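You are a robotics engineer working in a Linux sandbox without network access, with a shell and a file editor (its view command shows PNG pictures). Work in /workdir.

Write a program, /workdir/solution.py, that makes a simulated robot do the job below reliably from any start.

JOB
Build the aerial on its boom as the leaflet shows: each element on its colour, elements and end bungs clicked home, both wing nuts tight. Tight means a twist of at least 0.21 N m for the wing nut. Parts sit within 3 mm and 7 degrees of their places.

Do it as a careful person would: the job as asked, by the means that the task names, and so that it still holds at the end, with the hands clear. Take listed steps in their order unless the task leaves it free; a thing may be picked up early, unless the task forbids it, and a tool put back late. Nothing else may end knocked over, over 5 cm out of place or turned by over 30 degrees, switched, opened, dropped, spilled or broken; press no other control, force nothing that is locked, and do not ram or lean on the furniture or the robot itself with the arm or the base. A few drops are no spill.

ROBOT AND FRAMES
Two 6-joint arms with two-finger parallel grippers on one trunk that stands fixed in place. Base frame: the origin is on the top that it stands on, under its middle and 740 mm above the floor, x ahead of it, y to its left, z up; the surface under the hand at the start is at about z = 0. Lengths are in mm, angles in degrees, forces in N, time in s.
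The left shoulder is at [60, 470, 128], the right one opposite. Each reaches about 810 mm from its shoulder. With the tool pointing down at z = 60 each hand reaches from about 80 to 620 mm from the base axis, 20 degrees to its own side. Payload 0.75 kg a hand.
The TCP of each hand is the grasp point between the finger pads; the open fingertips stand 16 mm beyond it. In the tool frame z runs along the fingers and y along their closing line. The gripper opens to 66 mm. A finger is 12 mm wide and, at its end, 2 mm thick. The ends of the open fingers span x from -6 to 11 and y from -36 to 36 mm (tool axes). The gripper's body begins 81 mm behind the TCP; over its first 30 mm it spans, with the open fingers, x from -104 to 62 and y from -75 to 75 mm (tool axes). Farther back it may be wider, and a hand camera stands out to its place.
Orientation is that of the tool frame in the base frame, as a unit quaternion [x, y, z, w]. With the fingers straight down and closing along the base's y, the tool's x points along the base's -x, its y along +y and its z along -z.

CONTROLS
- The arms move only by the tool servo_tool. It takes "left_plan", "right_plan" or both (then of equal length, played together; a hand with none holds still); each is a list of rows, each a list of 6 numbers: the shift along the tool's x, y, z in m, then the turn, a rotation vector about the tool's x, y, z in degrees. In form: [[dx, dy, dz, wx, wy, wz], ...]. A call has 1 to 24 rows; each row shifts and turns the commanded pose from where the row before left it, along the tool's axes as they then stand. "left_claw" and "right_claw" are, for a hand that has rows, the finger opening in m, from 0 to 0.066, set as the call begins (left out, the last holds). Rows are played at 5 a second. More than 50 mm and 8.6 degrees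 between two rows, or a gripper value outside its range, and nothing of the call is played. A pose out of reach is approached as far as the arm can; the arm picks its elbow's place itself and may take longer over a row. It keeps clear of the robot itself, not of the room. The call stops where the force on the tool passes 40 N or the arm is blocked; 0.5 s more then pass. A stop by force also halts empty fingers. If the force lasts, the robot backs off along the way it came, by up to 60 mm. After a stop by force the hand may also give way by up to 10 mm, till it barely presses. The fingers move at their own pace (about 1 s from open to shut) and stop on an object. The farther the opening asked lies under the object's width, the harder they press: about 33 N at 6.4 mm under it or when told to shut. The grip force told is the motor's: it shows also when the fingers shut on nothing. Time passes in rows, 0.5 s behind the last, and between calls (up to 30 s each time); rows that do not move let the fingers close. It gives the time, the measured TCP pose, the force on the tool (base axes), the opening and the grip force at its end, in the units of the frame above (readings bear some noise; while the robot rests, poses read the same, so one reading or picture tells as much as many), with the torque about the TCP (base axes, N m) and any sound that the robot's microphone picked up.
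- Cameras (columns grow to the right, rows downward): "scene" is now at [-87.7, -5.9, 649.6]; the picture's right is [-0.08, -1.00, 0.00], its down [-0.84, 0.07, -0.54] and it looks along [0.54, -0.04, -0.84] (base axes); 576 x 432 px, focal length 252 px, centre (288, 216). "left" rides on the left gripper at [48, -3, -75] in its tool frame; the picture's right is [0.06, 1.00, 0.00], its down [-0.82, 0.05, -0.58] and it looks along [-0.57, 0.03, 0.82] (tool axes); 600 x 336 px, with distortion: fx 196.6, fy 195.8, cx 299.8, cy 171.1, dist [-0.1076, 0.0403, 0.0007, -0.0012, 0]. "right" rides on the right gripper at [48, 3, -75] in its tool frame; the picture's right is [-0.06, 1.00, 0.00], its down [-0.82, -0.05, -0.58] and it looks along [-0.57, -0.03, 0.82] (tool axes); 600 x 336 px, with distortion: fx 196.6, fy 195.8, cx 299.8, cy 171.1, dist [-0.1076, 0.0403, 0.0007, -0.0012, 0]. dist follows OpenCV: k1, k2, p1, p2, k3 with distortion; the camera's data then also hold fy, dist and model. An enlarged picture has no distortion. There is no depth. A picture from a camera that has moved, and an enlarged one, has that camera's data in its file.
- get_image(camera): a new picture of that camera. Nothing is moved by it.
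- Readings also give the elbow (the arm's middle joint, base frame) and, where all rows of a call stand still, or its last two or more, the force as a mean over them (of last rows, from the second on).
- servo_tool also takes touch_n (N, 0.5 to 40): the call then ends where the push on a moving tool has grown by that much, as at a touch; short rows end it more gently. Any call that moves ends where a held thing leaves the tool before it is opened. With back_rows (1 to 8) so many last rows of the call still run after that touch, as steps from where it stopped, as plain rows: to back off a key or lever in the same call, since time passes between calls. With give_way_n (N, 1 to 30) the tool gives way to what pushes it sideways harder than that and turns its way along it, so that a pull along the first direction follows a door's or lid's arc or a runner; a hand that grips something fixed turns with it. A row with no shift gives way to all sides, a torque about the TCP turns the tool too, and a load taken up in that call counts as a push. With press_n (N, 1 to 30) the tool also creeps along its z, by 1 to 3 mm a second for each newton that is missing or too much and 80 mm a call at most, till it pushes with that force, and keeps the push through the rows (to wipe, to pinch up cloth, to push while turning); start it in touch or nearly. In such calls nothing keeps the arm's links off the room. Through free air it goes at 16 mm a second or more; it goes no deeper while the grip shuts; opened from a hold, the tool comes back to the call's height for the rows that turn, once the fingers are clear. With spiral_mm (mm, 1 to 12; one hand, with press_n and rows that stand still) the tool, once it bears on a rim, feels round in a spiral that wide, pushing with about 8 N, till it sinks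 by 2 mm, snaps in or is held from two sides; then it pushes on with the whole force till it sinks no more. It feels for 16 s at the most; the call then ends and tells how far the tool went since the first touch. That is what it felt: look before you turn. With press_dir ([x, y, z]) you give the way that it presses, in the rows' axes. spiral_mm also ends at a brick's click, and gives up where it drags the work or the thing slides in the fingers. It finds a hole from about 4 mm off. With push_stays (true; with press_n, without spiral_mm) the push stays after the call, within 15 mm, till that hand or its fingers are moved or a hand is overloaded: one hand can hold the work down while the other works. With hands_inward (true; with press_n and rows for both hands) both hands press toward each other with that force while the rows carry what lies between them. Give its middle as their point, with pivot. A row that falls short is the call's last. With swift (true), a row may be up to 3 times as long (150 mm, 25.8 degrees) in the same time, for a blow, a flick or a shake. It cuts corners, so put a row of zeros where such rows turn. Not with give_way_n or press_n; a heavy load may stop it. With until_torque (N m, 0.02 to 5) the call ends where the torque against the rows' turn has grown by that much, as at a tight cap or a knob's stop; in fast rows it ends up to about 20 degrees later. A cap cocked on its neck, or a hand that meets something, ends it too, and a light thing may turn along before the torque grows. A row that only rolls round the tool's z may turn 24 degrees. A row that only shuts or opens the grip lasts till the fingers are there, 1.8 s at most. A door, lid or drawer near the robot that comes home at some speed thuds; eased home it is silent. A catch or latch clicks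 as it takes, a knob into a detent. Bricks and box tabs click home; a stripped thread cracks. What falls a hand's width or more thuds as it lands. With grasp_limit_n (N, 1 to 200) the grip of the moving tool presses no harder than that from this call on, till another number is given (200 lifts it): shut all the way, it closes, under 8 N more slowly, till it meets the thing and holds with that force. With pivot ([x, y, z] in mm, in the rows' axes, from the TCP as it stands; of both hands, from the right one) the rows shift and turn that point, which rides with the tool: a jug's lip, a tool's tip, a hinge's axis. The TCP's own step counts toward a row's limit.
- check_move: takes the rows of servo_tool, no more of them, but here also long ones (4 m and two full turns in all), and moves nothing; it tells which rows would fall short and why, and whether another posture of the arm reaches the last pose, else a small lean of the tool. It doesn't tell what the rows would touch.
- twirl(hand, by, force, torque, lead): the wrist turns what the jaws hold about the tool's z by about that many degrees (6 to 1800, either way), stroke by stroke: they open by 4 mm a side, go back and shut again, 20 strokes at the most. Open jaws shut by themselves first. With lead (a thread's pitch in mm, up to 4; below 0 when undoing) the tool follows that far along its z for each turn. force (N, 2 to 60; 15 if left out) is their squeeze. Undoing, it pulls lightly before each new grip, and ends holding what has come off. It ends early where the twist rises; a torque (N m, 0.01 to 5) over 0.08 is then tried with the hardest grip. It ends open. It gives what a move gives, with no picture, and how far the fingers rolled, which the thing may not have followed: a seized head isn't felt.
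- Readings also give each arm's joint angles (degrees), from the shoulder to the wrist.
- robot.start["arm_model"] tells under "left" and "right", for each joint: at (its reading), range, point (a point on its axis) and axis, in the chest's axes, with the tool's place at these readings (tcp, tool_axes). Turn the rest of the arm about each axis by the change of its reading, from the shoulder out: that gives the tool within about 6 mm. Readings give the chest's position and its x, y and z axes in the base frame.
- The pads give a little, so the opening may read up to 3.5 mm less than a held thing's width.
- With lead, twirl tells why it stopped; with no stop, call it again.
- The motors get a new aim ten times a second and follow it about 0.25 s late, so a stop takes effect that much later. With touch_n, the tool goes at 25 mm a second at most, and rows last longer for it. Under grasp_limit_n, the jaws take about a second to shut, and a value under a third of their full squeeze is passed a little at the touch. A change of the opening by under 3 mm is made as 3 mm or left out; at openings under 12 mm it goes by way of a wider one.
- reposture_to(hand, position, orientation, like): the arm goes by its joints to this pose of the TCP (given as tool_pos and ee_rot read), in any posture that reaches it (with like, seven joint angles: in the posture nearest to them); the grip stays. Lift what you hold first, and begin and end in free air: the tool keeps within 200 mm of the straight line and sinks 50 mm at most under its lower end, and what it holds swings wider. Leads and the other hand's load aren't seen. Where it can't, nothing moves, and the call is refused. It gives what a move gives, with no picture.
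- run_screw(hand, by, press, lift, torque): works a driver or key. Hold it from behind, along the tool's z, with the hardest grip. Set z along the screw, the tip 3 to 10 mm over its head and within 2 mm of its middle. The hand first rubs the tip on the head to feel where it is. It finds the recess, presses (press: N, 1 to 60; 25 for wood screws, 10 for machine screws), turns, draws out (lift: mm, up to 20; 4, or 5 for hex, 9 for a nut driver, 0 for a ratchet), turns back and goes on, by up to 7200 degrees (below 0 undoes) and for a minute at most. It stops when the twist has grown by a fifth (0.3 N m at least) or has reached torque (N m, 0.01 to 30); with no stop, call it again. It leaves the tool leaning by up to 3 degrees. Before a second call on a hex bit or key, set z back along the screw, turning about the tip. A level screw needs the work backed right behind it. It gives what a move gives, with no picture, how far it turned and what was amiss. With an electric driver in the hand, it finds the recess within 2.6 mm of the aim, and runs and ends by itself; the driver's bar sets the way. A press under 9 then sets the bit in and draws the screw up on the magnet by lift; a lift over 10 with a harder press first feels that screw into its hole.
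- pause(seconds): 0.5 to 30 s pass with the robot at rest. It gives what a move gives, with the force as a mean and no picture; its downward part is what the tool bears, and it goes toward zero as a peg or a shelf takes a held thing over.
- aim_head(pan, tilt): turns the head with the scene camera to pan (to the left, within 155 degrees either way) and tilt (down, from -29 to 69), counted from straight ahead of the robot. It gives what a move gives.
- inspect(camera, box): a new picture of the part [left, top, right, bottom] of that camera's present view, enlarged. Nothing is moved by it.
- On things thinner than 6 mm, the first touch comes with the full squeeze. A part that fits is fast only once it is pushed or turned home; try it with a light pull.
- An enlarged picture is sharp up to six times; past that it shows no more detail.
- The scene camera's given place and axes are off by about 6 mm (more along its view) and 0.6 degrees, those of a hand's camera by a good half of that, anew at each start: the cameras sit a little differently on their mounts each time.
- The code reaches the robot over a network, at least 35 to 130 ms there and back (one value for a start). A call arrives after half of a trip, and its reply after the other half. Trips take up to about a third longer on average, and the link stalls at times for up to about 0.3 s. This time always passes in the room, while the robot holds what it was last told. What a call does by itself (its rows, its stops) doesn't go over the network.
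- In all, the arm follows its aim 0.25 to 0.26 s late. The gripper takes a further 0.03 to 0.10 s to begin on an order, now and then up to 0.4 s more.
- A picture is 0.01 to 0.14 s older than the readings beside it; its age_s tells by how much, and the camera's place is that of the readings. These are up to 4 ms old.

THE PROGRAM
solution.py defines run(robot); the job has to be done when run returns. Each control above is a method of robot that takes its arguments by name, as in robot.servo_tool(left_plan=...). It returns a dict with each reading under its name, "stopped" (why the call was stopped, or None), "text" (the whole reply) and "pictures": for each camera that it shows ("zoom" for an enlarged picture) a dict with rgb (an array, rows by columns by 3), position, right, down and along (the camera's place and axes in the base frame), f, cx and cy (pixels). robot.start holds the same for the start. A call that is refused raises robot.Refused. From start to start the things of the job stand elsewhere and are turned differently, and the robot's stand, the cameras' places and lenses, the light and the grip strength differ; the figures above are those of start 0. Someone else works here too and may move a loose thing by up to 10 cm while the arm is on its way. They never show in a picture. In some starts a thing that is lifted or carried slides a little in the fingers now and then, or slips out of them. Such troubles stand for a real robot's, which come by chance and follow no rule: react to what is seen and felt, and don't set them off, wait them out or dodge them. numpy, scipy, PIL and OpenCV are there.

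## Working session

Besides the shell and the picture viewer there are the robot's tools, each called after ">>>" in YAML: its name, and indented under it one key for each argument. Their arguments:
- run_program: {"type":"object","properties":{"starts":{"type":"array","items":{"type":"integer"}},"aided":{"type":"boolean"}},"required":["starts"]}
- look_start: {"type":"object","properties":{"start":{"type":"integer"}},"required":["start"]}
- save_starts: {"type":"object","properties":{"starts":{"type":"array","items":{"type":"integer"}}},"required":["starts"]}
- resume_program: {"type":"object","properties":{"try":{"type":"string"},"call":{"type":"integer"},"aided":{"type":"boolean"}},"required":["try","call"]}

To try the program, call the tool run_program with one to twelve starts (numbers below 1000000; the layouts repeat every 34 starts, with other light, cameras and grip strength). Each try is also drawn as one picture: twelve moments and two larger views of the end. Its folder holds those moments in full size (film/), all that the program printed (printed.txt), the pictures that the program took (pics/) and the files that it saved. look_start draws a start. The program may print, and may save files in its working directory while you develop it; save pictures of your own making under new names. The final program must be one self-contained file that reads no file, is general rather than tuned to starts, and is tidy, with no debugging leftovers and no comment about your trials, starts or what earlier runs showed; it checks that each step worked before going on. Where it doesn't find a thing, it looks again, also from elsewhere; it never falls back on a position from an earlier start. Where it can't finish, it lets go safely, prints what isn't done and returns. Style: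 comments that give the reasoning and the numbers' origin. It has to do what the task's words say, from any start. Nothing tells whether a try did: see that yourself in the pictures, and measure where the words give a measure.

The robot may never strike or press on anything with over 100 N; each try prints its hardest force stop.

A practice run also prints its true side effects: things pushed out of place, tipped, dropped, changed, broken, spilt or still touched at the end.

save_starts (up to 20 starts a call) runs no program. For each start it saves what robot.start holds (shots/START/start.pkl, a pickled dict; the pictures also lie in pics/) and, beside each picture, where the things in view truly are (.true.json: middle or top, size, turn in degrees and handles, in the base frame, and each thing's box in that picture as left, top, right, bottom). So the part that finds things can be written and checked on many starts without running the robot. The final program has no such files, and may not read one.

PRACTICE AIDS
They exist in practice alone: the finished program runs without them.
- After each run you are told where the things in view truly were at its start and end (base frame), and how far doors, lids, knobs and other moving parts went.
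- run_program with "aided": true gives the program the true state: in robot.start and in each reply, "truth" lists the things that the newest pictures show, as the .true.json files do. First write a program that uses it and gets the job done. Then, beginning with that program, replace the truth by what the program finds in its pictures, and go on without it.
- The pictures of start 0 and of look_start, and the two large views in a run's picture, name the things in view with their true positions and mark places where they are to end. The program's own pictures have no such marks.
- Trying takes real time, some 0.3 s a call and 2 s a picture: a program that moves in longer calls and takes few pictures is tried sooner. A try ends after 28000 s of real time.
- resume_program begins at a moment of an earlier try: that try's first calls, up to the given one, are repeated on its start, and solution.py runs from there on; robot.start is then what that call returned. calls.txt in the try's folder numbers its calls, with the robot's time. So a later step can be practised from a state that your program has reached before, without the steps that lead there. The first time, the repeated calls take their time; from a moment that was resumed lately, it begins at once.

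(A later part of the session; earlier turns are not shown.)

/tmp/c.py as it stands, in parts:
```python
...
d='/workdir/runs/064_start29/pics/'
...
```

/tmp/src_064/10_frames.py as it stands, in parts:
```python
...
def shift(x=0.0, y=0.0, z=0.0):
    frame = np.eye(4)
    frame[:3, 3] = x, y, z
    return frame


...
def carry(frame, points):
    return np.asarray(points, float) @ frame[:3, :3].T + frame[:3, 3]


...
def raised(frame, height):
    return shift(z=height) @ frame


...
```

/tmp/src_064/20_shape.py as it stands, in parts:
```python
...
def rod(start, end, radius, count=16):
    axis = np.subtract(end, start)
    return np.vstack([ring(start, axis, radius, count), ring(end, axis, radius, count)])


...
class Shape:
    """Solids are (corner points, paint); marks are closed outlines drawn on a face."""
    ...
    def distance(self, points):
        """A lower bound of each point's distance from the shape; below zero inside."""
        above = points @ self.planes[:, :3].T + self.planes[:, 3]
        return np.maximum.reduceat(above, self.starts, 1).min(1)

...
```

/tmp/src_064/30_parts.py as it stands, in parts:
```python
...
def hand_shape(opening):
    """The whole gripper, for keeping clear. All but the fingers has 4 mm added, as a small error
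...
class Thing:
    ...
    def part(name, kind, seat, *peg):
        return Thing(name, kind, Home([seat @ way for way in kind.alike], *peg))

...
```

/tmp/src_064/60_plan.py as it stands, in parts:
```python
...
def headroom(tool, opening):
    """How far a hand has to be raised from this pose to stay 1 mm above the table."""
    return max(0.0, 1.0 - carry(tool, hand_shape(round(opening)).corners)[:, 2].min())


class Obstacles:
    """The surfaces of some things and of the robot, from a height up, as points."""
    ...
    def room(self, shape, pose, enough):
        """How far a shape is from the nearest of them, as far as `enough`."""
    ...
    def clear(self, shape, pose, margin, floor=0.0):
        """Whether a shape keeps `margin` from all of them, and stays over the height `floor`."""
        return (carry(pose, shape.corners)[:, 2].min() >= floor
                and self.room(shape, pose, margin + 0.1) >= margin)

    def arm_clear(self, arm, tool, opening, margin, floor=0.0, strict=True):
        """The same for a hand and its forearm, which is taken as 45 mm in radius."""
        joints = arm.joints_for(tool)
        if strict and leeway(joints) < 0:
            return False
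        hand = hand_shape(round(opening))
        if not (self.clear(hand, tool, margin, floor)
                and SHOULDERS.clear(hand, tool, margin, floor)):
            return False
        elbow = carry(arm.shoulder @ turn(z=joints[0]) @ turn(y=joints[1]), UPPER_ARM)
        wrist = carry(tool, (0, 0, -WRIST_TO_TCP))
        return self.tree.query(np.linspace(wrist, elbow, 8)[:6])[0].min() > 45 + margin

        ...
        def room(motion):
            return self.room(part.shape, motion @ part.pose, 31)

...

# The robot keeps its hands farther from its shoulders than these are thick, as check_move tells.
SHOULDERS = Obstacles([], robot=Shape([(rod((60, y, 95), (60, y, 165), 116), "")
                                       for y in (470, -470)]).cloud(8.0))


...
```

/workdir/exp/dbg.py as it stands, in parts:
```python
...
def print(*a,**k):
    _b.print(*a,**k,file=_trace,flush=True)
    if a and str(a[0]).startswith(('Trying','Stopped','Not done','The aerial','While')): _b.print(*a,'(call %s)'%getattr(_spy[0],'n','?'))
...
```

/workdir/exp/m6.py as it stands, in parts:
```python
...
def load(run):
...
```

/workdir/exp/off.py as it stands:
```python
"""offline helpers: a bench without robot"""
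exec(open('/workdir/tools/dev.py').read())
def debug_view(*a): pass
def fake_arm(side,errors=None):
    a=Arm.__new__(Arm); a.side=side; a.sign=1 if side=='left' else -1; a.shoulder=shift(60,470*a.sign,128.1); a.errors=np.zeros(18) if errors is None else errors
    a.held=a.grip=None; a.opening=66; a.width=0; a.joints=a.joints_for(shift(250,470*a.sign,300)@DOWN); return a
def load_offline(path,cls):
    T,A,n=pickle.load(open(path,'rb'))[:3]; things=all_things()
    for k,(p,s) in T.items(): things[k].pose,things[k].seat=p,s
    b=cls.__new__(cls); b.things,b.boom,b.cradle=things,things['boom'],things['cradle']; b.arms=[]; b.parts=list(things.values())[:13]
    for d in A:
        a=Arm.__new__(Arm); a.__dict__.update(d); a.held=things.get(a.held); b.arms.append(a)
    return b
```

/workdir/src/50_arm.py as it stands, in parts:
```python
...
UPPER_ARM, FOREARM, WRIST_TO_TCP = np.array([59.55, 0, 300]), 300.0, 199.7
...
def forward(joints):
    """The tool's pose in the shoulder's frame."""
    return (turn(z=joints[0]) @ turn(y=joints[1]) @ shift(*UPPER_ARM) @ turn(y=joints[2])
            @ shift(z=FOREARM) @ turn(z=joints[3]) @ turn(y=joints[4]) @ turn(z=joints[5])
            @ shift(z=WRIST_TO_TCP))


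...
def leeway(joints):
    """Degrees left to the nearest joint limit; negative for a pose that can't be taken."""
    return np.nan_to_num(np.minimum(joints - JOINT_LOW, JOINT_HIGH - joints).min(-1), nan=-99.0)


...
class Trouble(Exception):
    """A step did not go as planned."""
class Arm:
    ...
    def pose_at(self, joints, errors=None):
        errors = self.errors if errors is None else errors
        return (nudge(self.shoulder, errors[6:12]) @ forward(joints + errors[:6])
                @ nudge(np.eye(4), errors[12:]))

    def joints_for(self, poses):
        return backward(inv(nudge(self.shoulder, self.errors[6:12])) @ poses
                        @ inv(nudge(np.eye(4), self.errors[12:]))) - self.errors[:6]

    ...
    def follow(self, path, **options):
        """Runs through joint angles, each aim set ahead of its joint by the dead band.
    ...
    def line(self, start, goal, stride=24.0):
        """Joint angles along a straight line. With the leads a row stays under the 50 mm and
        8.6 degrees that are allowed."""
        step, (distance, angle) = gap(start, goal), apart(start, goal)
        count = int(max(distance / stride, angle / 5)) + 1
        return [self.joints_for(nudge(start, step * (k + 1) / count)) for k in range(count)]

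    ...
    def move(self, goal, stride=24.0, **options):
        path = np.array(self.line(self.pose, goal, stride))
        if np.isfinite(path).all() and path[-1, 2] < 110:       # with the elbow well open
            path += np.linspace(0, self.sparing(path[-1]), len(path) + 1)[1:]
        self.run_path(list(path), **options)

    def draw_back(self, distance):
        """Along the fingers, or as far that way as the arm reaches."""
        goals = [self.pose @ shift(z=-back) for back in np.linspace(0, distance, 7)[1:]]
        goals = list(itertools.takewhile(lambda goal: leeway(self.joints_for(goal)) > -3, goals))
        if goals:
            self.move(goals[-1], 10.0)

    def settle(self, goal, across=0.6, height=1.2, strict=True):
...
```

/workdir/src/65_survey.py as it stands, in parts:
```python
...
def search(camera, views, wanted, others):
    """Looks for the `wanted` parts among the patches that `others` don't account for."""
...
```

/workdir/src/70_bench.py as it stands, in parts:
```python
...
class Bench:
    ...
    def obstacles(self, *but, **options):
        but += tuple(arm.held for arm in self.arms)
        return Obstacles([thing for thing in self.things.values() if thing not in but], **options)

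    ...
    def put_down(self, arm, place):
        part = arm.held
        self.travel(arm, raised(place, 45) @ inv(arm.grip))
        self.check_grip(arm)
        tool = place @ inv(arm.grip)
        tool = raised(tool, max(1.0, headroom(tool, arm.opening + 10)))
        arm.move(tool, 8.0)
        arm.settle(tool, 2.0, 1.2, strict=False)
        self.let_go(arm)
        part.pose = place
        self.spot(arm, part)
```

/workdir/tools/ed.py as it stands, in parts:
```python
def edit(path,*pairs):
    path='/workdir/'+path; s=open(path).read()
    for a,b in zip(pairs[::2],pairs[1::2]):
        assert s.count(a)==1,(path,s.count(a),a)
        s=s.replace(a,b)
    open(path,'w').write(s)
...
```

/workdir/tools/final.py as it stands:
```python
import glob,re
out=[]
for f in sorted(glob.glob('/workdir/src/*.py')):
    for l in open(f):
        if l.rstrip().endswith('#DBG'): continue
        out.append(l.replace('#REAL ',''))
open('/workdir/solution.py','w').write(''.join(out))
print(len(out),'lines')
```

```bash
cd /workdir; cat > /tmp/g.py <<'E'
exec(open('/workdir/exp/off.py').read())
import re,collections
D=pickle.load(open('runs/067_start103/cm.pkl','rb'))
POST=Shape([(rod((0,0,0),(0,0,30),48),''),(rod((0,0,0),(-60,0,400),36),'')])
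cloud=hand_shape(66).cloud(5.)
for side,tool,j,dh,df,text in sorted(D,key=lambda d:min(d[3],d[4])):
    if 'every' in text: continue
    pts=carry(tool,cloud); k=np.argmin(POST.distance(pts))
    print(side[0],'dh %.0f df %.0f'%(dh,df),'near',pts[k].round(),'tool pt',cloud[k].round(),'wrist',carry(tool,(0,0,-WRIST_TO_TCP)).round(),re.search(r'short: (.*?) \(',text)[1],re.search(r'short by (.*?);',text)[1])
ok=np.array([(d[3],d[4]) for d in D if 'every' in d[5]]); print(np.histogram(ok[:,0],[0,5,10,15,20,30,45])[0],np.histogram(ok[:,1],[0,5,10,15,20,30,45])[0])
E
python3 /tmp/g.py
```

```text
r dh 0 df 142 near [44. -8. 28.] tool pt [-3. 33. 16.] wrist [180. -90. 179.] row 8 10.0 mm and 2.0 degrees
l dh 1 df 46 near [ 37. -29.  17.] tool pt [  7. -33.  16.] wrist [ 106. -120.  204.] row 8 11.0 mm and 1.0 degrees
r dh 1 df 107 near [30. 38. 27.] tool pt [  7. -33.  16.] wrist [188. 101. 165.] row 8 16.0 mm and 4.0 degrees
r dh 1 df 94 near [-48. -16. 100.] tool pt [-27.  69. -42.] wrist [-169. -106.  188.] row 7, 8 6.0 mm and 1.0 degrees
l dh 1 df 88 near [17. 19. 93.] tool pt [ 29.  69. -42.] wrist [133.  36. 222.] row 8 7.0 mm and 1.0 degrees
l dh 2 df 68 near [-2. 48. 20.] tool pt [ 7. 33. 16.] wrist [-52. 147. 208.] row 8 39.0 mm and 13.0 degrees
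r dh 2 df 147 near [48. 10. 30.] tool pt [ 2. 33. 16.] wrist [193. -67. 174.] row 8 11.0 mm and 1.0 degrees
l dh 2 df 138 near [-9. 48. 23.] tool pt [ 7. 33. 16.] wrist [ 25. 213. 163.] row 8 55.0 mm and 14.0 degrees
l dh 3 df 105 near [-31.  36.  91.] tool pt [ 14.  69. -42.] wrist [-158.  129.  160.] row 7, 8 57.0 mm and 14.0 degrees
r dh 4 df 114 near [  6. -50.  23.] tool pt [ 7. 33. 16.] wrist [ 114. -134.  194.] row 8 24.0 mm and 6.0 degrees
r dh 4 df 154 near [ 49. -19.  32.] tool pt [-3. 33. 16.] wrist [ 170. -130.  175.] row 8 9.0 mm and 1.0 degrees
r dh 6 df 82 near [-84. -11. 274.] tool pt [-83. -28. -84.] wrist [-166. -115.  333.] row 8 85.0 mm and 14.0 degrees
l dh 8 df 143 near [ 26. -33.  45.] tool pt [  7. -33.  16.] wrist [212. -23. 161.] row 8 10.0 mm and 1.0 degrees
l dh 9 df 70 near [-51.  35. 137.] tool pt [ -40.  -79. -118.] wrist [-164.   63.  165.] row 7, 8 18.0 mm and 3.0 degrees
r dh 9 df 95 near [52. 12. 37.] tool pt [ -3. -33.  16.] wrist [156.  73. 220.] row 8 7.0 mm and 0.0 degrees
r dh 10 df 156 near [ 30. -37.  43.] tool pt [-3. 33. 16.] wrist [192. -98. 177.] row 8 7.0 mm and 1.0 degrees
r dh 11 df 123 near [ 40. -27.  44.] tool pt [  7. -33.  16.] wrist [175.  -1. 214.] row 8 4.0 mm and 1.0 degrees
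r dh 13 df 139 near [-35. -49.  45.] tool pt [  2. -33.  16.] wrist [-115. -202.  178.] row 8 20.0 mm and 5.0 degrees
r dh 16 df 21 near [-47.  54. 153.] tool pt [-40.  79. -88.] wrist [-176.   76.  209.] row 7, 8 29.0 mm and 6.0 degrees
l dh 28 df 85 near [-50.  63. 105.] tool pt [-40.  79. -77.] wrist [-148.  118.  206.] row 7, 8 43.0 mm and 9.0 degrees
[ 70  63  85  76 139 246] [ 4  2  4  9 18 63]
```

```bash
cd /workdir; cat > /tmp/f.py <<'E'
import sys; sys.path.insert(0,'/workdir/tools')
from ed import edit
edit('src/60_plan.py',
'''        if not (self.clear(hand, tool, margin, floor)
                and SHOULDERS.clear(hand, tool, margin, floor)):
''','''        if not (self.clear(hand, tool, margin, floor)
                and KEEP_OUT.clear(hand, arm.shoulder @ forward(joints), min(margin, 6), -99)):
''',
'''# The robot keeps its hands farther from its shoulders than these are thick, as check_move tells.
SHOULDERS = Obstacles([], robot=Shape([(rod((60, y, 95), (60, y, 165), 116), "")
                                       for y in (470, -470)]).cloud(8.0))
''','''# Going by its own readings, the robot keeps its hands farther from its shoulders and from the post
# of its head than these are thick, as check_move tells.
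KEEP_OUT = Obstacles([], robot=Shape(
    [(rod((60, y, 95), (60, y, 165), 116), "") for y in (470, -470)]
    + [(rod((0, 0, 0), (0, 0, 55), 65), ""), (rod((0, 0, 0), (-60, 0, 400), 47), "")]).cloud(8.0))
''',
'''        if strict and leeway(joints) < 0:
''','''        if leeway(joints) < (0 if strict else -12):
''')
edit('src/50_arm.py',
'''        """Along the fingers, or as far that way as the arm reaches."""
        goals = [self.pose @ shift(z=-back) for back in np.linspace(0, distance, 7)[1:]]
        goals = list(itertools.takewhile(lambda goal: leeway(self.joints_for(goal)) > -3, goals))
        if goals:
            self.move(goals[-1], 10.0)
''','''        """Along the fingers, as far as the arm's reach and the robot's own body allow."""
        path = self.line(self.pose, self.pose @ shift(z=-distance), 10.0)
        path = list(itertools.takewhile(lambda joints: leeway(joints) > -4, path))
        if path and self.follow(path) and self.reply["stopped"]:
            raise Trouble(self.reply["stopped"])
''')
edit('src/70_bench.py',
'''        tool = raised(tool, max(1.0, headroom(tool, arm.opening + 10)))
''','''        tool = raised(tool, max(1.0, headroom(tool, arm.opening + 10)))
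        if not self.obstacles().arm_clear(arm, tool, arm.opening + 10, 0.5, strict=False):
            raise Trouble("the %s can't be put down as it is held" % part.name)
''')
E
python3 /tmp/f.py; grep -n "SHOULDERS" -r src exp/*.py | head; grep -n "strict=False" src/*.py; cat > /tmp/g.py <<'E'
exec(open('/workdir/exp/off.py').read())
D=pickle.load(open('runs/067_start103/cm.pkl','rb'))
r=np.array([('every' in t, KEEP_OUT.room(hand_shape(66),tool,40)) for s,tool,j,dh,df,t in D])
print(np.sort(r[r[:,0]==0,1]), (r[r[:,0]==1,1]<.5).mean())
a=fake_arm('right')
for q in ([84.6,49.4,0,65.5,-30.1,104.8,-69.2],[95.8,22.1,0,117.1,-68.4,41.5,-60.8]):
    j=np.array([q[0],q[1],q[3],q[4],q[5],q[6]]); print(KEEP_OUT.room(hand_shape(20),a.pose_at(j),40))
E
python3 /tmp/g.py; timeout 560 tools/pl.sh | cut -c1-420
```

```text
src/70_bench.py:89:                if not (obstacles.arm_clear(arm, tool, opening, margin, margin, strict=False)
src/70_bench.py:303:        if not self.obstacles().arm_clear(arm, tool, arm.opening + 10, 0.5, strict=False):
src/70_bench.py:306:        arm.settle(tool, 2.0, 1.2, strict=False)
[-6.57 -6.54 -6.4  -5.82 -5.51 -5.37 -5.12 -3.27 -3.1  -2.78 -2.48 -2.4  -2.25 -1.92 -1.75 -0.36 -0.34  0.22  8.84 20.26] 0.2073529411764706
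-5.604947470253805
-12.71214865886327
0 29 moves 34s 1bu:r10>(302,-140) 1bu:r0* 2bu:l12>(170,100) 2bu:l10>(170,112) 2bu:l0* red:r10>(500,-500) red:r0* yel:r0* gre:r12>(506,-189) gre:r10>(440,-410) gre:r0* blu:r12>(212,-200) blu:r10>(200,-200) blu:r0* whi:r18>(260,-452) whi:r11>(260,-440) whi:r0* ref:l5>(243,92) dip:l0>(260,-20) dip:r0* blo:r0* cov:r0* ref:l0* 1nu:r32>(170,-70) 1nu:r30>(170,-80) 1nu:r0* 2nu:r35>(504,-282) 2nu:r30>(170,-80) 2nu:l0*
1 26 moves 28s gre:r12~>(272,-140) blo:r10>(200,190) cov:l0>(140,100) 1bu:l10>(332,40) 1bu:r5* 2bu:l10>(260,57) 2bu:l5* red:r0* yel:r10~>(500,-260) yel:r0* gre:r10>(260,-140) gre:r0* blu:r11>(110,-230) blu:r0* whi:l12>(159,-14) whi:r10>(170,-20) whi:r0* dip:l0* blo:l0* cov:l0* ref:l0* 1nu:r32>(470,-310) 1nu:r30>(230,-80) 1nu:l0* 2nu:r51>(200,-80) 2nu:l0*
2 25 moves 30s blo:l10>(440,100) 1nu:r55>(147,-165) 2nu:r35>(170,-239) 1bu:r10>(240,-43) 1bu:r0* 2bu:r10>(210,-43) 2bu:l5* red:r10>(470,-500) red:r0* yel:r10>(230,-200) yel:r0* gre:r10>(440,-320) gre:r0* blu:r0* whi:r21f>(236,-360) whi:r10>(230,-350) whi:r0* dip:l0* blo:l0* cov:r0* ref:l0* 1nu:r50>(110,-140) 1nu:r0* 2nu:r30>(140,-80) 2nu:l0*
3 27 moves 37s blo:r0>(230,-50) 1nu:l27~D>(309,-9) 1nu:r52>(177,35) 1bu:r11>(296,-150) 1bu:r0* ref:l5>(470,234) 2bu:l10>(260,117) 2bu:l5* red:r10>(320,-470) red:r0* yel:r10>(260,-290) yel:r0* gre:r20f~>(506,-279) gre:r11>(500,-290) gre:r0* blu:r10>(500,-350) blu:r0* whi:r0* dip:l0* blo:l0* cov:r0>(230,-80) cov:l0* ref:l0* 1nu:l51>(140,40) 1nu:l0* 2nu:r31>(140,-80) 2nu:l0*
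4 27 moves 33s gre:r20f~>(194,-30) 1bu:l10>(300,33) 1bu:r5* 2bu:l10>(260,117) 2bu:l5* red:r10>(500,-380) red:r0* yel:r12>(459,-194) yel:r10>(500,-170) yel:r0* gre:l10>(200,-20) gre:r0* blu:r10>(320,-470) blu:r0* whi:r11>(170,-290) whi:r0* dip:l0* blo:r0>(200,-50) blo:l0* cov:r10~>(230,-80) cov:l0* ref:l5* 1nu:r31>(200,-80) 1nu:l0* 2nu:r32>(500,-250) 2nu:r30>(230,-80) 2nu:l0*
5 28 moves 37s dip:l1f~>(470,130) blo:r0>(230,10) 2nu:r32>(102,125) 1bu:l10>(260,57) 1bu:r0* 2bu:r10>(127,40) 2bu:l0* red:r12>(290,-308) red:r10>(290,-320) red:r0* yel:r10>(140,-170) yel:r0* gre:r12>(270,-164) gre:r11>(260,-170) gre:r0* blu:r11>(440,-350) blu:r0* whi:r11>(110,-260) whi:r0* dip:l0* blo:l0* cov:r10>(140,-80) cov:l0* ref:l0* 1nu:r31>(200,-50) 1nu:l0* 2nu:l30>(110,130) 2nu:l0*
6 30 moves 37s cov:r0>(230,-110) 1nu:r10f>(234,-207) 1bu:r12>(260,10) 1bu:r10>(270,3) 1bu:r0* ref:l0>(418,206) 2bu:l10>(127,-20) 2bu:l0* red:r18>(296,-450) red:r11>(290,-440) red:r0* yel:r10>(500,-410) yel:r0* gre:r10>(470,-260) gre:r0* blu:r12>(480,-494) blu:r11>(470,-500) blu:r0* whi:r10>(140,-260) whi:r0* dip:l0>(230,70) dip:r0* blo:r0* cov:r0* ref:l0* 1nu:l51>(140,40) 1nu:r0* 2nu:r32>(230,-329) 2nu:r30>(170,-80) 
7 29 moves 41s blo:r0>(170,40) 2nu:r27~D>(267,-444) 1bu:r10>(200,-127) 1bu:r5* 2bu:l10>(163,-60) 2bu:l0* red:r11>(380,-350) red:r0* yel:r12>(434,-159) yel:r10>(410,-350) yel:r0* gre:r12>(242,-260) gre:r10>(230,-260) gre:r0* blu:r21f>(219,-356) blu:r11>(230,-350) blu:r0* whi:r10>(470,-230) whi:r0* dip:l0~* blo:l0* cov:r0>(110,-110) cov:l0* ref:l0* 1nu:r51>(110,-110) 1nu:l0* 2nu:r55>(255,-432) 2nu:r50>(110,-80) 2nu:l0*
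8 28 moves 35s gre:r28f~>(210,-104) blo:r0>(410,-20) 1nu:r10f>(440,-220) 1bu:l10>(103,-90) 1bu:r0* 2bu:l12>(140,40) 2bu:r10>(103,140) 2bu:l0* red:r10>(320,-500) red:r0* yel:r15>(99,-254) yel:r11>(110,-260) yel:r0* gre:r10>(140,-260) gre:r0* blu:r10>(440,-410) blu:r0* whi:r12>(392,-320) whi:r11>(380,-320) whi:r0* dip:l0* blo:r0* cov:r0* ref:l0* 1nu:r30>(380,-320) 1nu:r0* 2nu:r31>(110,-80) 2nu:l0*
9 27 moves 32s 1bu:l10>(159,93) 1bu:r5* 2bu:r10>(223,80) 2bu:l0* red:r11>(200,-320) red:r0* yel:r0* gre:r28f>(392,-350) gre:r11>(380,-350) gre:r0* blu:r15>(506,-369) blu:r10>(500,-380) blu:r0* whi:r12>(290,-428) whi:r11>(290,-440) whi:r0* dip:l6f~>(470,160) dip:l0* blo:l0* cov:r0>(230,-80) cov:l0* ref:l0* 1nu:r32>(470,-280) 1nu:r30>(230,-80) 1nu:l0* 2nu:r51>(200,-80) 2nu:l0*
10 28 moves 35s blo:r0>(200,-170) cov:r0>(230,-290) 1nu:r18~D>(518,-46) 1nu:r13f>(170,49) 2nu:r32>(410,-340) 1bu:r10>(296,-120) 1bu:r0* 2bu:r10>(240,-43) 2bu:l5* red:r10>(470,-410) red:r0* yel:r11>(260,-500) yel:r0* gre:r10>(470,-410) gre:r0* blu:r10>(470,-500) blu:r0* whi:r12>(254,-399) whi:r11>(260,-410) whi:r0* dip:l0* blo:r0* cov:r0* ref:l5* 1nu:r31>(200,-50) 1nu:r0* 2nu:r30>(200,-80) 2nu:l0*
11 29 moves 37s gre:r15>(212,-230) 1nu:r32>(105,-162) 1bu:l10>(210,63) 1bu:r5* ref:l0>(290,204) 2bu:r10>(240,3) 2bu:l0* red:r12>(350,-512) red:r10>(380,-500) red:r0* yel:r10>(500,-380) yel:r0* gre:r10>(200,-230) gre:r0* blu:r11>(320,-500) blu:r0* whi:r10>(290,-410) whi:r0* dip:l0>(200,70) dip:r0* blo:l0>(260,70) blo:r0* cov:r0* ref:l0* 1nu:r30>(110,-170) 1nu:r0* 2nu:r10f>(405,-492) 2nu:r30>(170,-80) 2nu:l0*
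12 26 moves 27s gre:l28f~>(134,-9) 1bu:l10>(97,100) 1bu:r5* 2bu:l10>(210,153) 2bu:l0* red:r10>(260,-290) red:r0* yel:r10>(410,-320) yel:r0* gre:r11>(140,-20) gre:r0* blu:r37f~>(212,-140) blu:r10>(200,-140) blu:r0* whi:r11>(350,-500) whi:r0* dip:l1f>(230,370) dip:l0* blo:l0* cov:r0>(110,-110) cov:l0* ref:l0* 1nu:r51>(170,-80) 1nu:l0* 2nu:r31>(110,-110) 2nu:l0*
13 27 moves 30s cov:r0>(440,-290) 1nu:r35>(102,125) 1bu:r10>(163,-9) 1bu:r0* 2bu:r12>(230,-80) 2bu:r10>(236,-60) 2bu:l5* red:r12>(242,-230) red:r10>(230,-230) red:r0* yel:r11>(350,-440) yel:r0* gre:r10>(500,-410) gre:r0* blu:r18>(122,-260) blu:r11>(110,-260) blu:r0* whi:r10>(320,-500) whi:r0* dip:l0* blo:r0* cov:r0* ref:l0* 1nu:l30>(110,130) 1nu:l0* 2nu:r51>(170,-80) 2nu:l0*
14 25 moves 24s gre:r28f~>(236,-60) 1nu:r32>(140,-299) 1bu:r10>(260,-277) 1bu:r0* 2bu:r10>(223,80) 2bu:l0* red:r12>(510,-494) red:r11>(500,-500) red:r0* yel:r11>(320,-470) yel:r0* gre:r10>(230,-50) gre:r0* whi:r10>(470,-500) whi:r0* dip:l0>(260,70) dip:r0* blo:r10~>(470,-380) blo:r0* cov:r0* ref:l5* 1nu:r30>(140,-290) 1nu:r0* 2nu:r51>(170,-80) 2nu:l0*
15 29 moves 36s cov:l0>(110,100) 1bu:r10>(103,-150) 1bu:r0* 2bu:l11>(182,220) 2bu:l0* red:r12>(122,-200) red:r10>(110,-200) red:r0* yel:r12>(320,-368) yel:r10>(320,-380) yel:r0* gre:r15>(374,-309) gre:r10>(380,-320) gre:r0* blu:r12~>(182,-230) blu:r10>(170,-230) blu:r0* whi:r19>(284,-429) whi:r11>(290,-440) whi:r0* dip:l0* blo:r0* cov:l0* ref:l0* 1nu:r32>(410,-430) 1nu:r30>(410,-440) 1nu:r0* 2nu:r31>(110,-80) 2nu:l0*
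16 25 moves 24s yel:r0>(290,-320) 1bu:l10>(260,57) 1bu:r0* 2bu:r10>(193,20) 2bu:l0* red:r10>(440,-500) red:r0* yel:r0* gre:r15>(506,-279) gre:r10>(500,-290) gre:r0* blu:r11>(260,-470) blu:r0* whi:r11>(440,-380) whi:r0* dip:l0* blo:l0* cov:r11>(200,-80) cov:l0* ref:l0* 1nu:r51~>(200,-80) 1nu:l0* 2nu:r35>(102,-75) 2nu:r31>(110,-80) 2nu:l0*
17 27 moves 31s whi:r0>(470,-350) 2nu:r32>(200,-209) 1bu:r10>(300,-116) 1bu:r0* 2bu:l10>(240,-26) 2bu:l0* red:r10>(290,-470) red:r0* yel:r10>(440,-470) yel:r0* gre:r15>(464,-219) gre:r10>(290,-260) gre:r0* blu:r11>(350,-500) blu:r0* whi:r0* dip:l0>(170,100) dip:r0* blo:r0* cov:r10>(200,-320) cov:r0* ref:l0* 1nu:r35>(170,-70) 1nu:r30>(170,-80) 1nu:r0* 2nu:r30>(170,-80) 2nu:l0*
18 25 moves 26s 2nu:r32>(135,-237) 1bu:l10>(240,63) 1bu:r5* 2bu:l10>(270,-26) 2bu:l0* red:r10>(350,-500) red:r0* yel:r10~>(260,-140) yel:r0* gre:r12>(386,-399) gre:r10>(380,-410) gre:r0* blu:r11>(470,-440) blu:r0* whi:r11>(230,-380) whi:r0* dip:l0* blo:r0* cov:l0* ref:l0* 1nu:r32>(230,-209) 1nu:r30>(230,-200) 1nu:r0* 2nu:r30>(200,-80) 2nu:l0*
19 27 moves 24s 2nu:r35>(230,-329) 1bu:r11>(260,-67) 1bu:r5* 2bu:l10>(270,3) 2bu:l0* red:r10>(260,-80) red:r0* yel:r12>(470,-398) yel:r10>(470,-410) yel:r0* gre:r10>(350,-470) gre:r0* blu:r11>(500,-500) blu:r0* whi:r11>(260,-440) whi:r0* dip:l0>(260,10) dip:r0* blo:r0* cov:l0>(260,70) cov:r0* ref:l0* 1nu:r10f>(132,-264) 1nu:r51>(140,-260) 1nu:r0* 2nu:r30>(170,-80) 2nu:l0*
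```

```bash
cd /workdir; sed -i 's/min(margin, 6), -99/min(margin, 8), -99/' src/60_plan.py; python3 tools/final.py; python3 tools/lint.py; cp solution.py /tmp/final_068.py; rm -rf /tmp/src_068; cp -r src /tmp/src_068; tools/x.sh
```

```text
2643 lines
undefined set()
unused globals []
unread attrs set()
2752 solution.py
```

>>> run_program:
  starts: [30,103,122,123,125,126,127,128,129,130,132,133]

```text
start 30: the program ran to its end; ended at 3146 s after 1706 calls; force stops 0; side effects: none; picture: runs/068_start30/film.png
truly, at the start (base frame, mm): 
truly, at the end (base frame, mm): loop dipole middle [377.0, -44.0, 45.0], turned -90.0 degrees; brass matching block middle [377.0, -44.0, 57.0], turned 179.0 degrees; orange rain cover middle [378.0, -45.0, 60.0], turned 0.0 degrees; three-rod reflector middle [378.0, 54.0, 78.0], turned -90.0 degrees; red element middle [378.0, -112.0, 48.0], turned -90.0 degrees; yellow element middle [378.0, -159.0, 48.0], turned -90.0 degrees; green element middle [378.0, -206.0, 48.0], turned -90.0 degrees; blue element middle [378.0, -253.0, 48.0], turned -91.0 degrees; white element middle [378.0, -300.0, 48.0], turned 90.0 degrees; wing nut middle [378.0, -44.0, 80.0], turned -53.0 degrees; wing nut middle [378.0, 71.0, 57.0], turned 39.0 degrees; black end bung middle [378.0, 130.0, 37.0], turned 0.0 degrees; black end bung middle [377.0, -355.0, 37.0], turned 0.0 degrees; tool block middle [368.0, 770.0, 35.0], turned 0.0 degrees
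Trying again: the second bung does not go home (call 335)
Trying again: the green element sits too deep in the fingers (call 728)
Trying again: stopped in row 7 (left hand): the held thing left the tool; the commanded pose is now the measured one (call 912)
The aerial is built. (call 1706)

start 103: the program ran to its end; ended at 2803 s after 1505 calls; force stops 0; side effects: none; picture: runs/068_start103/film.png
truly, at the start (base frame, mm): loop dipole middle [275.0, 403.0, 9.0], turned 96.0 degrees; brass matching block middle [514.0, 45.0, 9.0], turned 49.0 degrees; orange rain cover middle [295.0, 19.0, 11.0], turned 17.0 degrees; three-rod reflector middle [376.0, 294.0, 42.0], turned 90.0 degrees; red element middle [320.0, -521.0, 9.0], turned -48.0 degrees; yellow element middle [462.0, -284.0, 9.0], turned 83.0 degrees; green element middle [431.0, -28.0, 9.0], turned 3.0 degrees; blue element middle [109.0, -229.0, 9.0], turned 14.0 degrees; white element middle [161.0, -27.0, 9.0], turned -113.0 degrees; wing nut middle [366.0, -382.0, 7.0], turned 75.0 degrees; wing nut middle [459.0, -346.0, 7.0], turned 144.0 degrees; black end bung middle [315.0, 187.0, 12.0], turned -113.0 degrees; black end bung middle [237.0, 69.0, 12.0], turned -109.0 degrees; aerial boom middle [378.0, -10.0, 56.0], turned -90.0 degrees; leaflet middle [676.0, -3.0, 133.0], turned -92.0 degrees
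truly, at the end (base frame, mm): loop dipole middle [377.0, 57.0, 45.0], turned 90.0 degrees; brass matching block middle [378.0, 57.0, 57.0], turned -179.0 degrees; orange rain cover middle [378.0, 57.0, 60.0], turned -90.0 degrees; three-rod reflector middle [378.0, 157.0, 78.0], turned -90.0 degrees; red element middle [377.0, -10.0, 48.0], turned -90.0 degrees; yellow element middle [377.0, -57.0, 48.0], turned -90.0 degrees; green element middle [377.0, -104.0, 48.0], turned -90.0 degrees; blue element middle [377.0, -151.0, 48.0], turned 90.0 degrees; white element middle [377.0, -198.0, 48.0], turned -90.0 degrees; wing nut middle [377.0, 173.0, 57.0], turned 37.0 degrees; wing nut middle [377.0, 58.0, 80.0], turned -13.0 degrees; black end bung middle [377.0, -253.0, 37.0], turned -167.0 degrees; black end bung middle [377.0, 232.0, 37.0], turned -47.0 degrees
Trying again: the fingers missed the second nut (call 1240)
The aerial is built. (call 1505)

start 122: the program ran to its end; ended at 2924 s after 1621 calls; force stops 0; side effects: none; picture: runs/068_start122/film.png
truly, at the start (base frame, mm): 
truly, at the end (base frame, mm): loop dipole middle [378.0, 58.0, 45.0], turned -90.0 degrees; brass matching block middle [378.0, 58.0, 57.0], turned 89.0 degrees; orange rain cover middle [378.0, 58.0, 60.0], turned 178.0 degrees; three-rod reflector middle [378.0, 157.0, 78.0], turned -90.0 degrees; red element middle [378.0, -9.0, 48.0], turned -90.0 degrees; yellow element middle [378.0, -56.0, 48.0], turned -90.0 degrees; green element middle [378.0, -103.0, 48.0], turned 90.0 degrees; blue element middle [378.0, -150.0, 48.0], turned 90.0 degrees; white element middle [377.0, -197.0, 48.0], turned -90.0 degrees; wing nut middle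 [378.0, 174.0, 57.0], turned 43.0 degrees; wing nut middle [378.0, 59.0, 79.0], turned 152.0 degrees; black end bung middle [377.0, -252.0, 37.0], turned 0.0 degrees; black end bung middle [378.0, 233.0, 37.0], turned 180.0 degrees
Trying again: the green element sits too deep in the fingers (call 566)
Trying again: the blue element sits too deep in the fingers (call 687)
The aerial is built. (call 1621)

start 123: the program ran to its end; ended at 2999 s after 1680 calls; force stops 0; side effects: none; picture: runs/068_start123/film.png
truly, at the start (base frame, mm): loop dipole middle [305.0, 324.0, 9.0], turned -107.0 degrees; brass matching block middle [245.0, -119.0, 9.0], turned -113.0 degrees; orange rain cover middle [468.0, 38.0, 11.0], turned -112.0 degrees; three-rod reflector middle [393.0, 195.0, 42.0], turned -83.0 degrees; red element middle [418.0, -595.0, 9.0], turned -92.0 degrees; yellow element middle [322.0, -39.0, 9.0], turned -3.0 degrees; green element middle [258.0, -231.0, 9.0], turned 167.0 degrees; blue element middle [600.0, -425.0, 9.0], turned 139.0 degrees; white element middle [264.0, -413.0, 9.0], turned -151.0 degrees; wing nut middle [513.0, -208.0, 7.0], turned 142.0 degrees; wing nut middle [479.0, -311.0, 7.0], turned 88.0 degrees; black end bung middle [208.0, 20.0, 12.0], turned -101.0 degrees; black end bung middle [231.0, -72.0, 12.0], turned -61.0 degrees; aerial boom middle [378.0, -110.0, 56.0], turned -90.0 degrees; leaflet middle [662.0, -85.0, 133.0], turned -86.0 degrees
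truly, at the end (base frame, mm): loop dipole middle [377.0, -47.0, 45.0], turned -90.0 degrees; brass matching block middle [377.0, -47.0, 57.0], turned 180.0 degrees; orange rain cover middle [377.0, -46.0, 60.0], turned 90.0 degrees; three-rod reflector middle [378.0, 54.0, 78.0], turned -90.0 degrees; red element middle [378.0, -114.0, 48.0], turned -90.0 degrees; yellow element middle [378.0, -161.0, 48.0], turned 90.0 degrees; green element middle [378.0, -208.0, 48.0], turned -90.0 degrees; blue element middle [378.0, -255.0, 48.0], turned 90.0 degrees; white element middle [377.0, -302.0, 48.0], turned -90.0 degrees; wing nut middle [378.0, 69.0, 57.0], turned 45.0 degrees; wing nut middle [378.0, -46.0, 80.0], turned 159.0 degrees; black end bung middle [378.0, 129.0, 37.0], turned 0.0 degrees; black end bung middle [377.0, -356.0, 37.0], turned -81.0 degrees; electric cross screwdriver middle [368.0, 769.0, 159.0], turned 0.0 degrees; way bar (green end pushed in: it drives in; red: o middle [368.0, 764.0, 108.0], slid to 5.0 (shut -5.0, open 5.0); tool block middle [368.0, 770.0, 35.0], turned 0.0 degrees
truly, parts that move: way bar (green end pushed in: it drives in; red: o slides from -5 (shut) to 5 (open) mm: 5 at the start, 5 to 5 on the way, 5 at the end
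Trying again: stopped in row 5 (right hand): the held thing left the tool; the commanded pose is now the measured one (call 474)
Trying again: the blue element lies otherwise than it seemed (call 598)
The aerial is built. (call 1680)

start 125: the program ran to its end; ended at 3069 s after 1678 calls; force stops 0; side effects: none; picture: runs/068_start125/film.png
truly, at the start (base frame, mm): loop dipole middle [411.0, 385.0, 9.0], turned -73.0 degrees; brass matching block middle [333.0, -290.0, 9.0], turned -95.0 degrees; orange rain cover middle [226.0, -153.0, 11.0], turned -119.0 degrees; three-rod reflector middle [204.0, 155.0, 42.0], turned 149.0 degrees; red element middle [532.0, -496.0, 9.0], turned 105.0 degrees; yellow element middle [238.0, -535.0, 9.0], turned 20.0 degrees; green element middle [477.0, -371.0, 9.0], turned -58.0 degrees; blue element middle [432.0, -213.0, 9.0], turned 11.0 degrees; white element middle [261.0, -344.0, 9.0], turned -98.0 degrees; wing nut middle [350.0, -141.0, 7.0], turned -22.0 degrees; wing nut middle [386.0, -537.0, 7.0], turned 43.0 degrees; black end bung middle [275.0, -57.0, 12.0], turned -57.0 degrees; black end bung middle [302.0, -117.0, 12.0], turned -66.0 degrees; aerial boom middle [378.0, -110.0, 56.0], turned -90.0 degrees; leaflet middle [678.0, -118.0, 133.0], turned -91.0 degrees
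truly, at the end (base frame, mm): loop dipole middle [378.0, -41.0, 45.0], turned 90.0 degrees; brass matching block middle [378.0, -41.0, 57.0], turned -90.0 degrees; orange rain cover middle [378.0, -41.0, 60.0], turned 90.0 degrees; three-rod reflector middle [378.0, 57.0, 78.0], turned -90.0 degrees; red element middle [378.0, -109.0, 48.0], turned 90.0 degrees; yellow element middle [378.0, -156.0, 48.0], turned -90.0 degrees; green element middle [378.0, -203.0, 48.0], turned 90.0 degrees; blue element middle [378.0, -250.0, 48.0], turned 90.0 degrees; white element middle [378.0, -297.0, 48.0], turned -90.0 degrees; wing nut middle [378.0, -41.0, 80.0], turned -145.0 degrees; wing nut middle [378.0, 74.0, 57.0], turned -135.0 degrees; black end bung middle [378.0, -351.0, 37.0], turned 7.0 degrees; black end bung middle [379.0, 133.0, 37.0], turned -12.0 degrees; tool block middle [368.0, 770.0, 35.0], turned 0.0 degrees
Trying again: the blue element sits too deep in the fingers (call 642)
Trying again: the blue element can't be mounted as it is held (call 698)
Trying again: the second nut can't be mounted as it is held (call 1357)
Trying again: stopped in row 24 (left hand): the held thing left the tool; the commanded pose is now the measured one (call 1397)
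The aerial is built. (call 1678)

start 126: the program ran to its end; ended at 2932 s after 1582 calls; force stops 0; side effects: none; picture: runs/068_start126/film.png
truly, at the start (base frame, mm): 
truly, at the end (base frame, mm): loop dipole middle [328.0, 57.0, 45.0], turned 90.0 degrees; orange rain cover middle [327.0, 57.0, 60.0], turned 0.0 degrees; three-rod reflector middle [328.0, 156.0, 78.0], turned -90.0 degrees; red element middle [328.0, -10.0, 48.0], turned -90.0 degrees; yellow element middle [328.0, -57.0, 48.0], turned -90.0 degrees; green element middle [328.0, -104.0, 48.0], turned 90.0 degrees; blue element middle [327.0, -151.0, 48.0], turned -90.0 degrees; white element middle [327.0, -198.0, 48.0], turned -90.0 degrees; wing nut middle [328.0, 58.0, 79.0], turned -36.0 degrees; wing nut middle [328.0, 173.0, 57.0], turned 43.0 degrees; black end bung middle [327.0, -252.0, 37.0], turned -82.0 degrees; black end bung middle [328.0, 233.0, 37.0], turned -117.0 degrees
The aerial is built. (call 1582)

start 127: the program ran to its end; ended at 3111 s after 1715 calls; force stops 1, the hardest at 40 N; side effects: none; picture: runs/068_start127/film.png
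truly, at the start (base frame, mm): loop dipole middle [385.0, 428.0, 9.0], turned -83.0 degrees; brass matching block middle [323.0, -339.0, 9.0], turned -65.0 degrees; orange rain cover middle [456.0, -28.0, 11.0], turned 146.0 degrees; three-rod reflector middle [298.0, 274.0, 42.0], turned -103.0 degrees; red element middle [532.0, -315.0, 9.0], turned 84.0 degrees; yellow element middle [180.0, -264.0, 9.0], turned -65.0 degrees; green element middle [493.0, -199.0, 9.0], turned 112.0 degrees; blue element middle [337.0, -525.0, 9.0], turned 92.0 degrees; white element middle [514.0, -501.0, 9.0], turned 160.0 degrees; wing nut middle [160.0, -46.0, 7.0], turned -171.0 degrees; wing nut middle [388.0, -394.0, 7.0], turned 129.0 degrees; black end bung middle [203.0, 50.0, 12.0], turned -95.0 degrees; black end bung middle [301.0, 95.0, 12.0], turned -71.0 degrees; aerial boom middle [378.0, -60.0, 56.0], turned -90.0 degrees; leaflet middle [677.0, -60.0, 133.0], turned -90.0 degrees
truly, at the end (base frame, mm): loop dipole middle [379.0, 4.0, 45.0], turned -91.0 degrees; orange rain cover middle [378.0, 3.0, 60.0], turned 88.0 degrees; three-rod reflector middle [379.0, 104.0, 78.0], turned -90.0 degrees; red element middle [378.0, -64.0, 48.0], turned 90.0 degrees; yellow element middle [378.0, -111.0, 48.0], turned -91.0 degrees; green element middle [378.0, -158.0, 48.0], turned -91.0 degrees; blue element middle [378.0, -205.0, 48.0], turned -90.0 degrees; white element middle [378.0, -252.0, 48.0], turned 90.0 degrees; wing nut middle [379.0, 119.0, 57.0], turned 41.0 degrees; wing nut middle [378.0, 4.0, 80.0], turned -143.0 degrees; black end bung middle [379.0, 178.0, 37.0], turned 0.0 degrees; black end bung middle [377.0, -307.0, 37.0], turned 0.0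 degrees; tool block middle [368.0, 820.0, 35.0], turned 0.0 degrees
Trying again: stopped in row 8 (right hand): the held thing left the tool; the commanded pose is now the measured one (call 350)
Trying again: stopped in row 6 (right hand): the held thing left the tool; the commanded pose is now the measured one (call 1017)
Trying again: out of reach (call 1244)
The aerial is built. (call 1715)

start 128: the program ran to its end; ended at 2837 s after 1612 calls; force stops 0; side effects: none; picture: runs/068_start128/film.png
truly, at the start (base frame, mm): 
truly, at the end (base frame, mm): loop dipole middle [378.0, -43.0, 45.0], turned 90.0 degrees; orange rain cover middle [378.0, -44.0, 60.0], turned 90.0 degrees; three-rod reflector middle [378.0, 55.0, 78.0], turned -90.0 degrees; red element middle [378.0, -112.0, 48.0], turned 90.0 degrees; yellow element middle [378.0, -159.0, 48.0], turned 90.0 degrees; green element middle [378.0, -206.0, 48.0], turned 90.0 degrees; blue element middle [378.0, -253.0, 48.0], turned 90.0 degrees; white element middle [378.0, -300.0, 48.0], turned 90.0 degrees; wing nut middle [378.0, -44.0, 80.0], turned -153.0 degrees; wing nut middle [379.0, 71.0, 57.0], turned -137.0 degrees; black end bung middle [379.0, 131.0, 37.0], turned -165.0 degrees; black end bung middle [377.0, -354.0, 37.0], turned 0.0 degrees; tool block middle [368.0, 770.0, 35.0], turned 0.0 degrees
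Trying again: the second bung is not where it was (call 316)
Trying again: something is in the way of the left hand (call 1414)
The aerial is built. (call 1612)

start 129: the program ran to its end; ended at 2673 s after 1465 calls; force stops 0; side effects: none; picture: runs/068_start129/film.png
truly, at the start (base frame, mm): loop dipole middle [398.0, 421.0, 9.0], turned 83.0 degrees; brass matching block middle [264.0, 210.0, 9.0], turned 20.0 degrees; orange rain cover middle [448.0, 17.0, 11.0], turned -98.0 degrees; three-rod reflector middle [360.0, 310.0, 42.0], turned -94.0 degrees; red element middle [407.0, -140.0, 10.0], turned 43.0 degrees; yellow element middle [210.0, -401.0, 9.0], turned -146.0 degrees; green element middle [509.0, -219.0, 9.0], turned -1.0 degrees; blue element middle [402.0, -374.0, 9.0], turned -14.0 degrees; white element middle [143.0, -228.0, 9.0], turned -44.0 degrees; wing nut middle [638.0, -296.0, 7.0], turned -11.0 degrees; wing nut middle [296.0, -5.0, 7.0], turned -104.0 degrees; black end bung middle [321.0, 41.0, 12.0], turned -124.0 degrees; black end bung middle [243.0, 119.0, 12.0], turned -103.0 degrees; aerial boom middle [378.0, -10.0, 56.0], turned -90.0 degrees; leaflet middle [674.0, -13.0, 133.0], turned -88.0 degrees
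truly, at the end (base frame, mm): loop dipole middle [377.0, 60.0, 45.0], turned 89.0 degrees; brass matching block middle [377.0, 60.0, 57.0], turned -91.0 degrees; orange rain cover middle [377.0, 60.0, 60.0], turned -90.0 degrees; three-rod reflector middle [378.0, 159.0, 78.0], turned -90.0 degrees; red element middle [378.0, -8.0, 48.0], turned -90.0 degrees; yellow element middle [378.0, -55.0, 48.0], turned -90.0 degrees; green element middle [377.0, -102.0, 48.0], turned 90.0 degrees; blue element middle [377.0, -149.0, 48.0], turned -90.0 degrees; white element middle [377.0, -196.0, 48.0], turned -91.0 degrees; wing nut middle [378.0, 60.0, 80.0], turned 125.0 degrees; wing nut middle [378.0, 175.0, 57.0], turned 36.0 degrees; black end bung middle [377.0, -250.0, 37.0], turned 0.0 degrees; black end bung middle [378.0, 234.0, 37.0], turned 180.0 degrees
The aerial is built. (call 1465)

start 130: the program ran to its end; ended at 2866 s after 1617 calls; force stops 0; side effects: none; picture: runs/068_start130/film.png
truly, at the start (base frame, mm): loop dipole middle [484.0, 30.0, 9.0], turned 174.0 degrees; brass matching block middle [480.0, -339.0, 9.0], turned -23.0 degrees; orange rain cover middle [163.0, -261.0, 11.0], turned -142.0 degrees; three-rod reflector middle [426.0, 248.0, 42.0], turned 69.0 degrees; red element middle [353.0, -638.0, 9.0], turned -99.0 degrees; yellow element middle [528.0, -410.0, 9.0], turned -79.0 degrees; green element middle [431.0, -192.0, 9.0], turned 40.0 degrees; blue element middle [380.0, -446.0, 9.0], turned -12.0 degrees; white element middle [256.0, -163.0, 9.0], turned -4.0 degrees; wing nut middle [193.0, -396.0, 7.0], turned -63.0 degrees; wing nut middle [132.0, -149.0, 7.0], turned 5.0 degrees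; black end bung middle [194.0, -69.0, 12.0], turned -108.0 degrees; black end bung middle [278.0, 63.0, 12.0], turned -86.0 degrees; aerial boom middle [378.0, -110.0, 56.0], turned -90.0 degrees; leaflet middle [678.0, -105.0, 133.0], turned -89.0 degrees
truly, at the end (base frame, mm): loop dipole middle [378.0, -41.0, 45.0], turned -90.0 degrees; brass matching block middle [378.0, -41.0, 57.0], turned 180.0 degrees; orange rain cover middle [377.0, -41.0, 60.0], turned -91.0 degrees; three-rod reflector middle [378.0, 57.0, 78.0], turned -90.0 degrees; red element middle [378.0, -110.0, 48.0], turned -90.0 degrees; yellow element middle [378.0, -157.0, 48.0], turned -90.0 degrees; green element middle [378.0, -204.0, 48.0], turned -90.0 degrees; blue element middle [377.0, -251.0, 48.0], turned -91.0 degrees; white element middle [377.0, -298.0, 48.0], turned 90.0 degrees; wing nut middle [378.0, 73.0, 57.0], turned 38.0 degrees; wing nut middle [378.0, -42.0, 80.0], turned -60.0 degrees; black end bung middle [378.0, 133.0, 37.0], turned 0.0 degrees; black end bung middle [377.0, -352.0, 37.0], turned 0.0 degrees; electric cross screwdriver middle [368.0, 769.0, 159.0], turned 0.0 degrees; way bar (green end pushed in: it drives in; red: o middle [368.0, 764.0, 108.0], slid to 5.0 (shut -5.0, open 5.0); tool block middle [368.0, 770.0, 35.0], turned 0.0 degrees
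truly, parts that move: way bar (green end pushed in: it drives in; red: o slides from -5 (shut) to 5 (open) mm: 5 at the start, 5 to 5 on the way, 5 at the end
Trying again: the second nut is not where it was (call 112)
Trying again: the cover does not go home (call 888)
The aerial is built. (call 1617)

start 132: the program ran to its end; ended at 2841 s after 1544 calls; force stops 0; side effects: none; picture: runs/068_start132/film.png
truly, at the start (base frame, mm): 
truly, at the end (base frame, mm): loop dipole middle [378.0, -48.0, 45.0], turned -90.0 degrees; brass matching block middle [378.0, -48.0, 57.0], turned -180.0 degrees; orange rain cover middle [378.0, -48.0, 60.0], turned 0.0 degrees; three-rod reflector middle [379.0, 50.0, 78.0], turned -90.0 degrees; red element middle [378.0, -116.0, 48.0], turned -90.0 degrees; yellow element middle [378.0, -163.0, 48.0], turned -90.0 degrees; green element middle [378.0, -210.0, 48.0], turned -90.0 degrees; blue element middle [378.0, -257.0, 48.0], turned 90.0 degrees; white element middle [377.0, -304.0, 48.0], turned 90.0 degrees; wing nut middle [378.0, -48.0, 80.0], turned -53.0 degrees; wing nut middle [379.0, 67.0, 57.0], turned 42.0 degrees; black end bung middle [379.0, 126.0, 37.0], turned 0.0 degrees; black end bung middle [377.0, -358.0, 37.0], turned 0.0 degrees; tool block middle [368.0, 770.0, 35.0], turned 0.0 degrees
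The aerial is built. (call 1544)

start 133: the program ran to its end; ended at 2834 s after 1527 calls; force stops 0; side effects: none; picture: runs/068_start133/film.png
truly, at the start (base frame, mm): 
truly, at the end (base frame, mm): loop dipole middle [328.0, 2.0, 45.0], turned -90.0 degrees; orange rain cover middle [328.0, 1.0, 60.0], turned -90.0 degrees; three-rod reflector middle [328.0, 101.0, 78.0], turned -90.0 degrees; red element middle [328.0, -65.0, 48.0], turned 90.0 degrees; yellow element middle [328.0, -112.0, 48.0], turned -90.0 degrees; green element middle [328.0, -159.0, 48.0], turned -90.0 degrees; blue element middle [328.0, -206.0, 48.0], turned -90.0 degrees; white element middle [327.0, -253.0, 48.0], turned -90.0 degrees; wing nut middle [328.0, 118.0, 57.0], turned 32.0 degrees; wing nut middle [328.0, 3.0, 80.0], turned 120.0 degrees; black end bung middle [327.0, -308.0, 37.0], turned 0.0 degrees; black end bung middle [329.0, 178.0, 37.0], turned 0.0 degrees; tool block middle [318.0, 820.0, 35.0], turned 0.0 degrees
The aerial is built. (call 1527)
```

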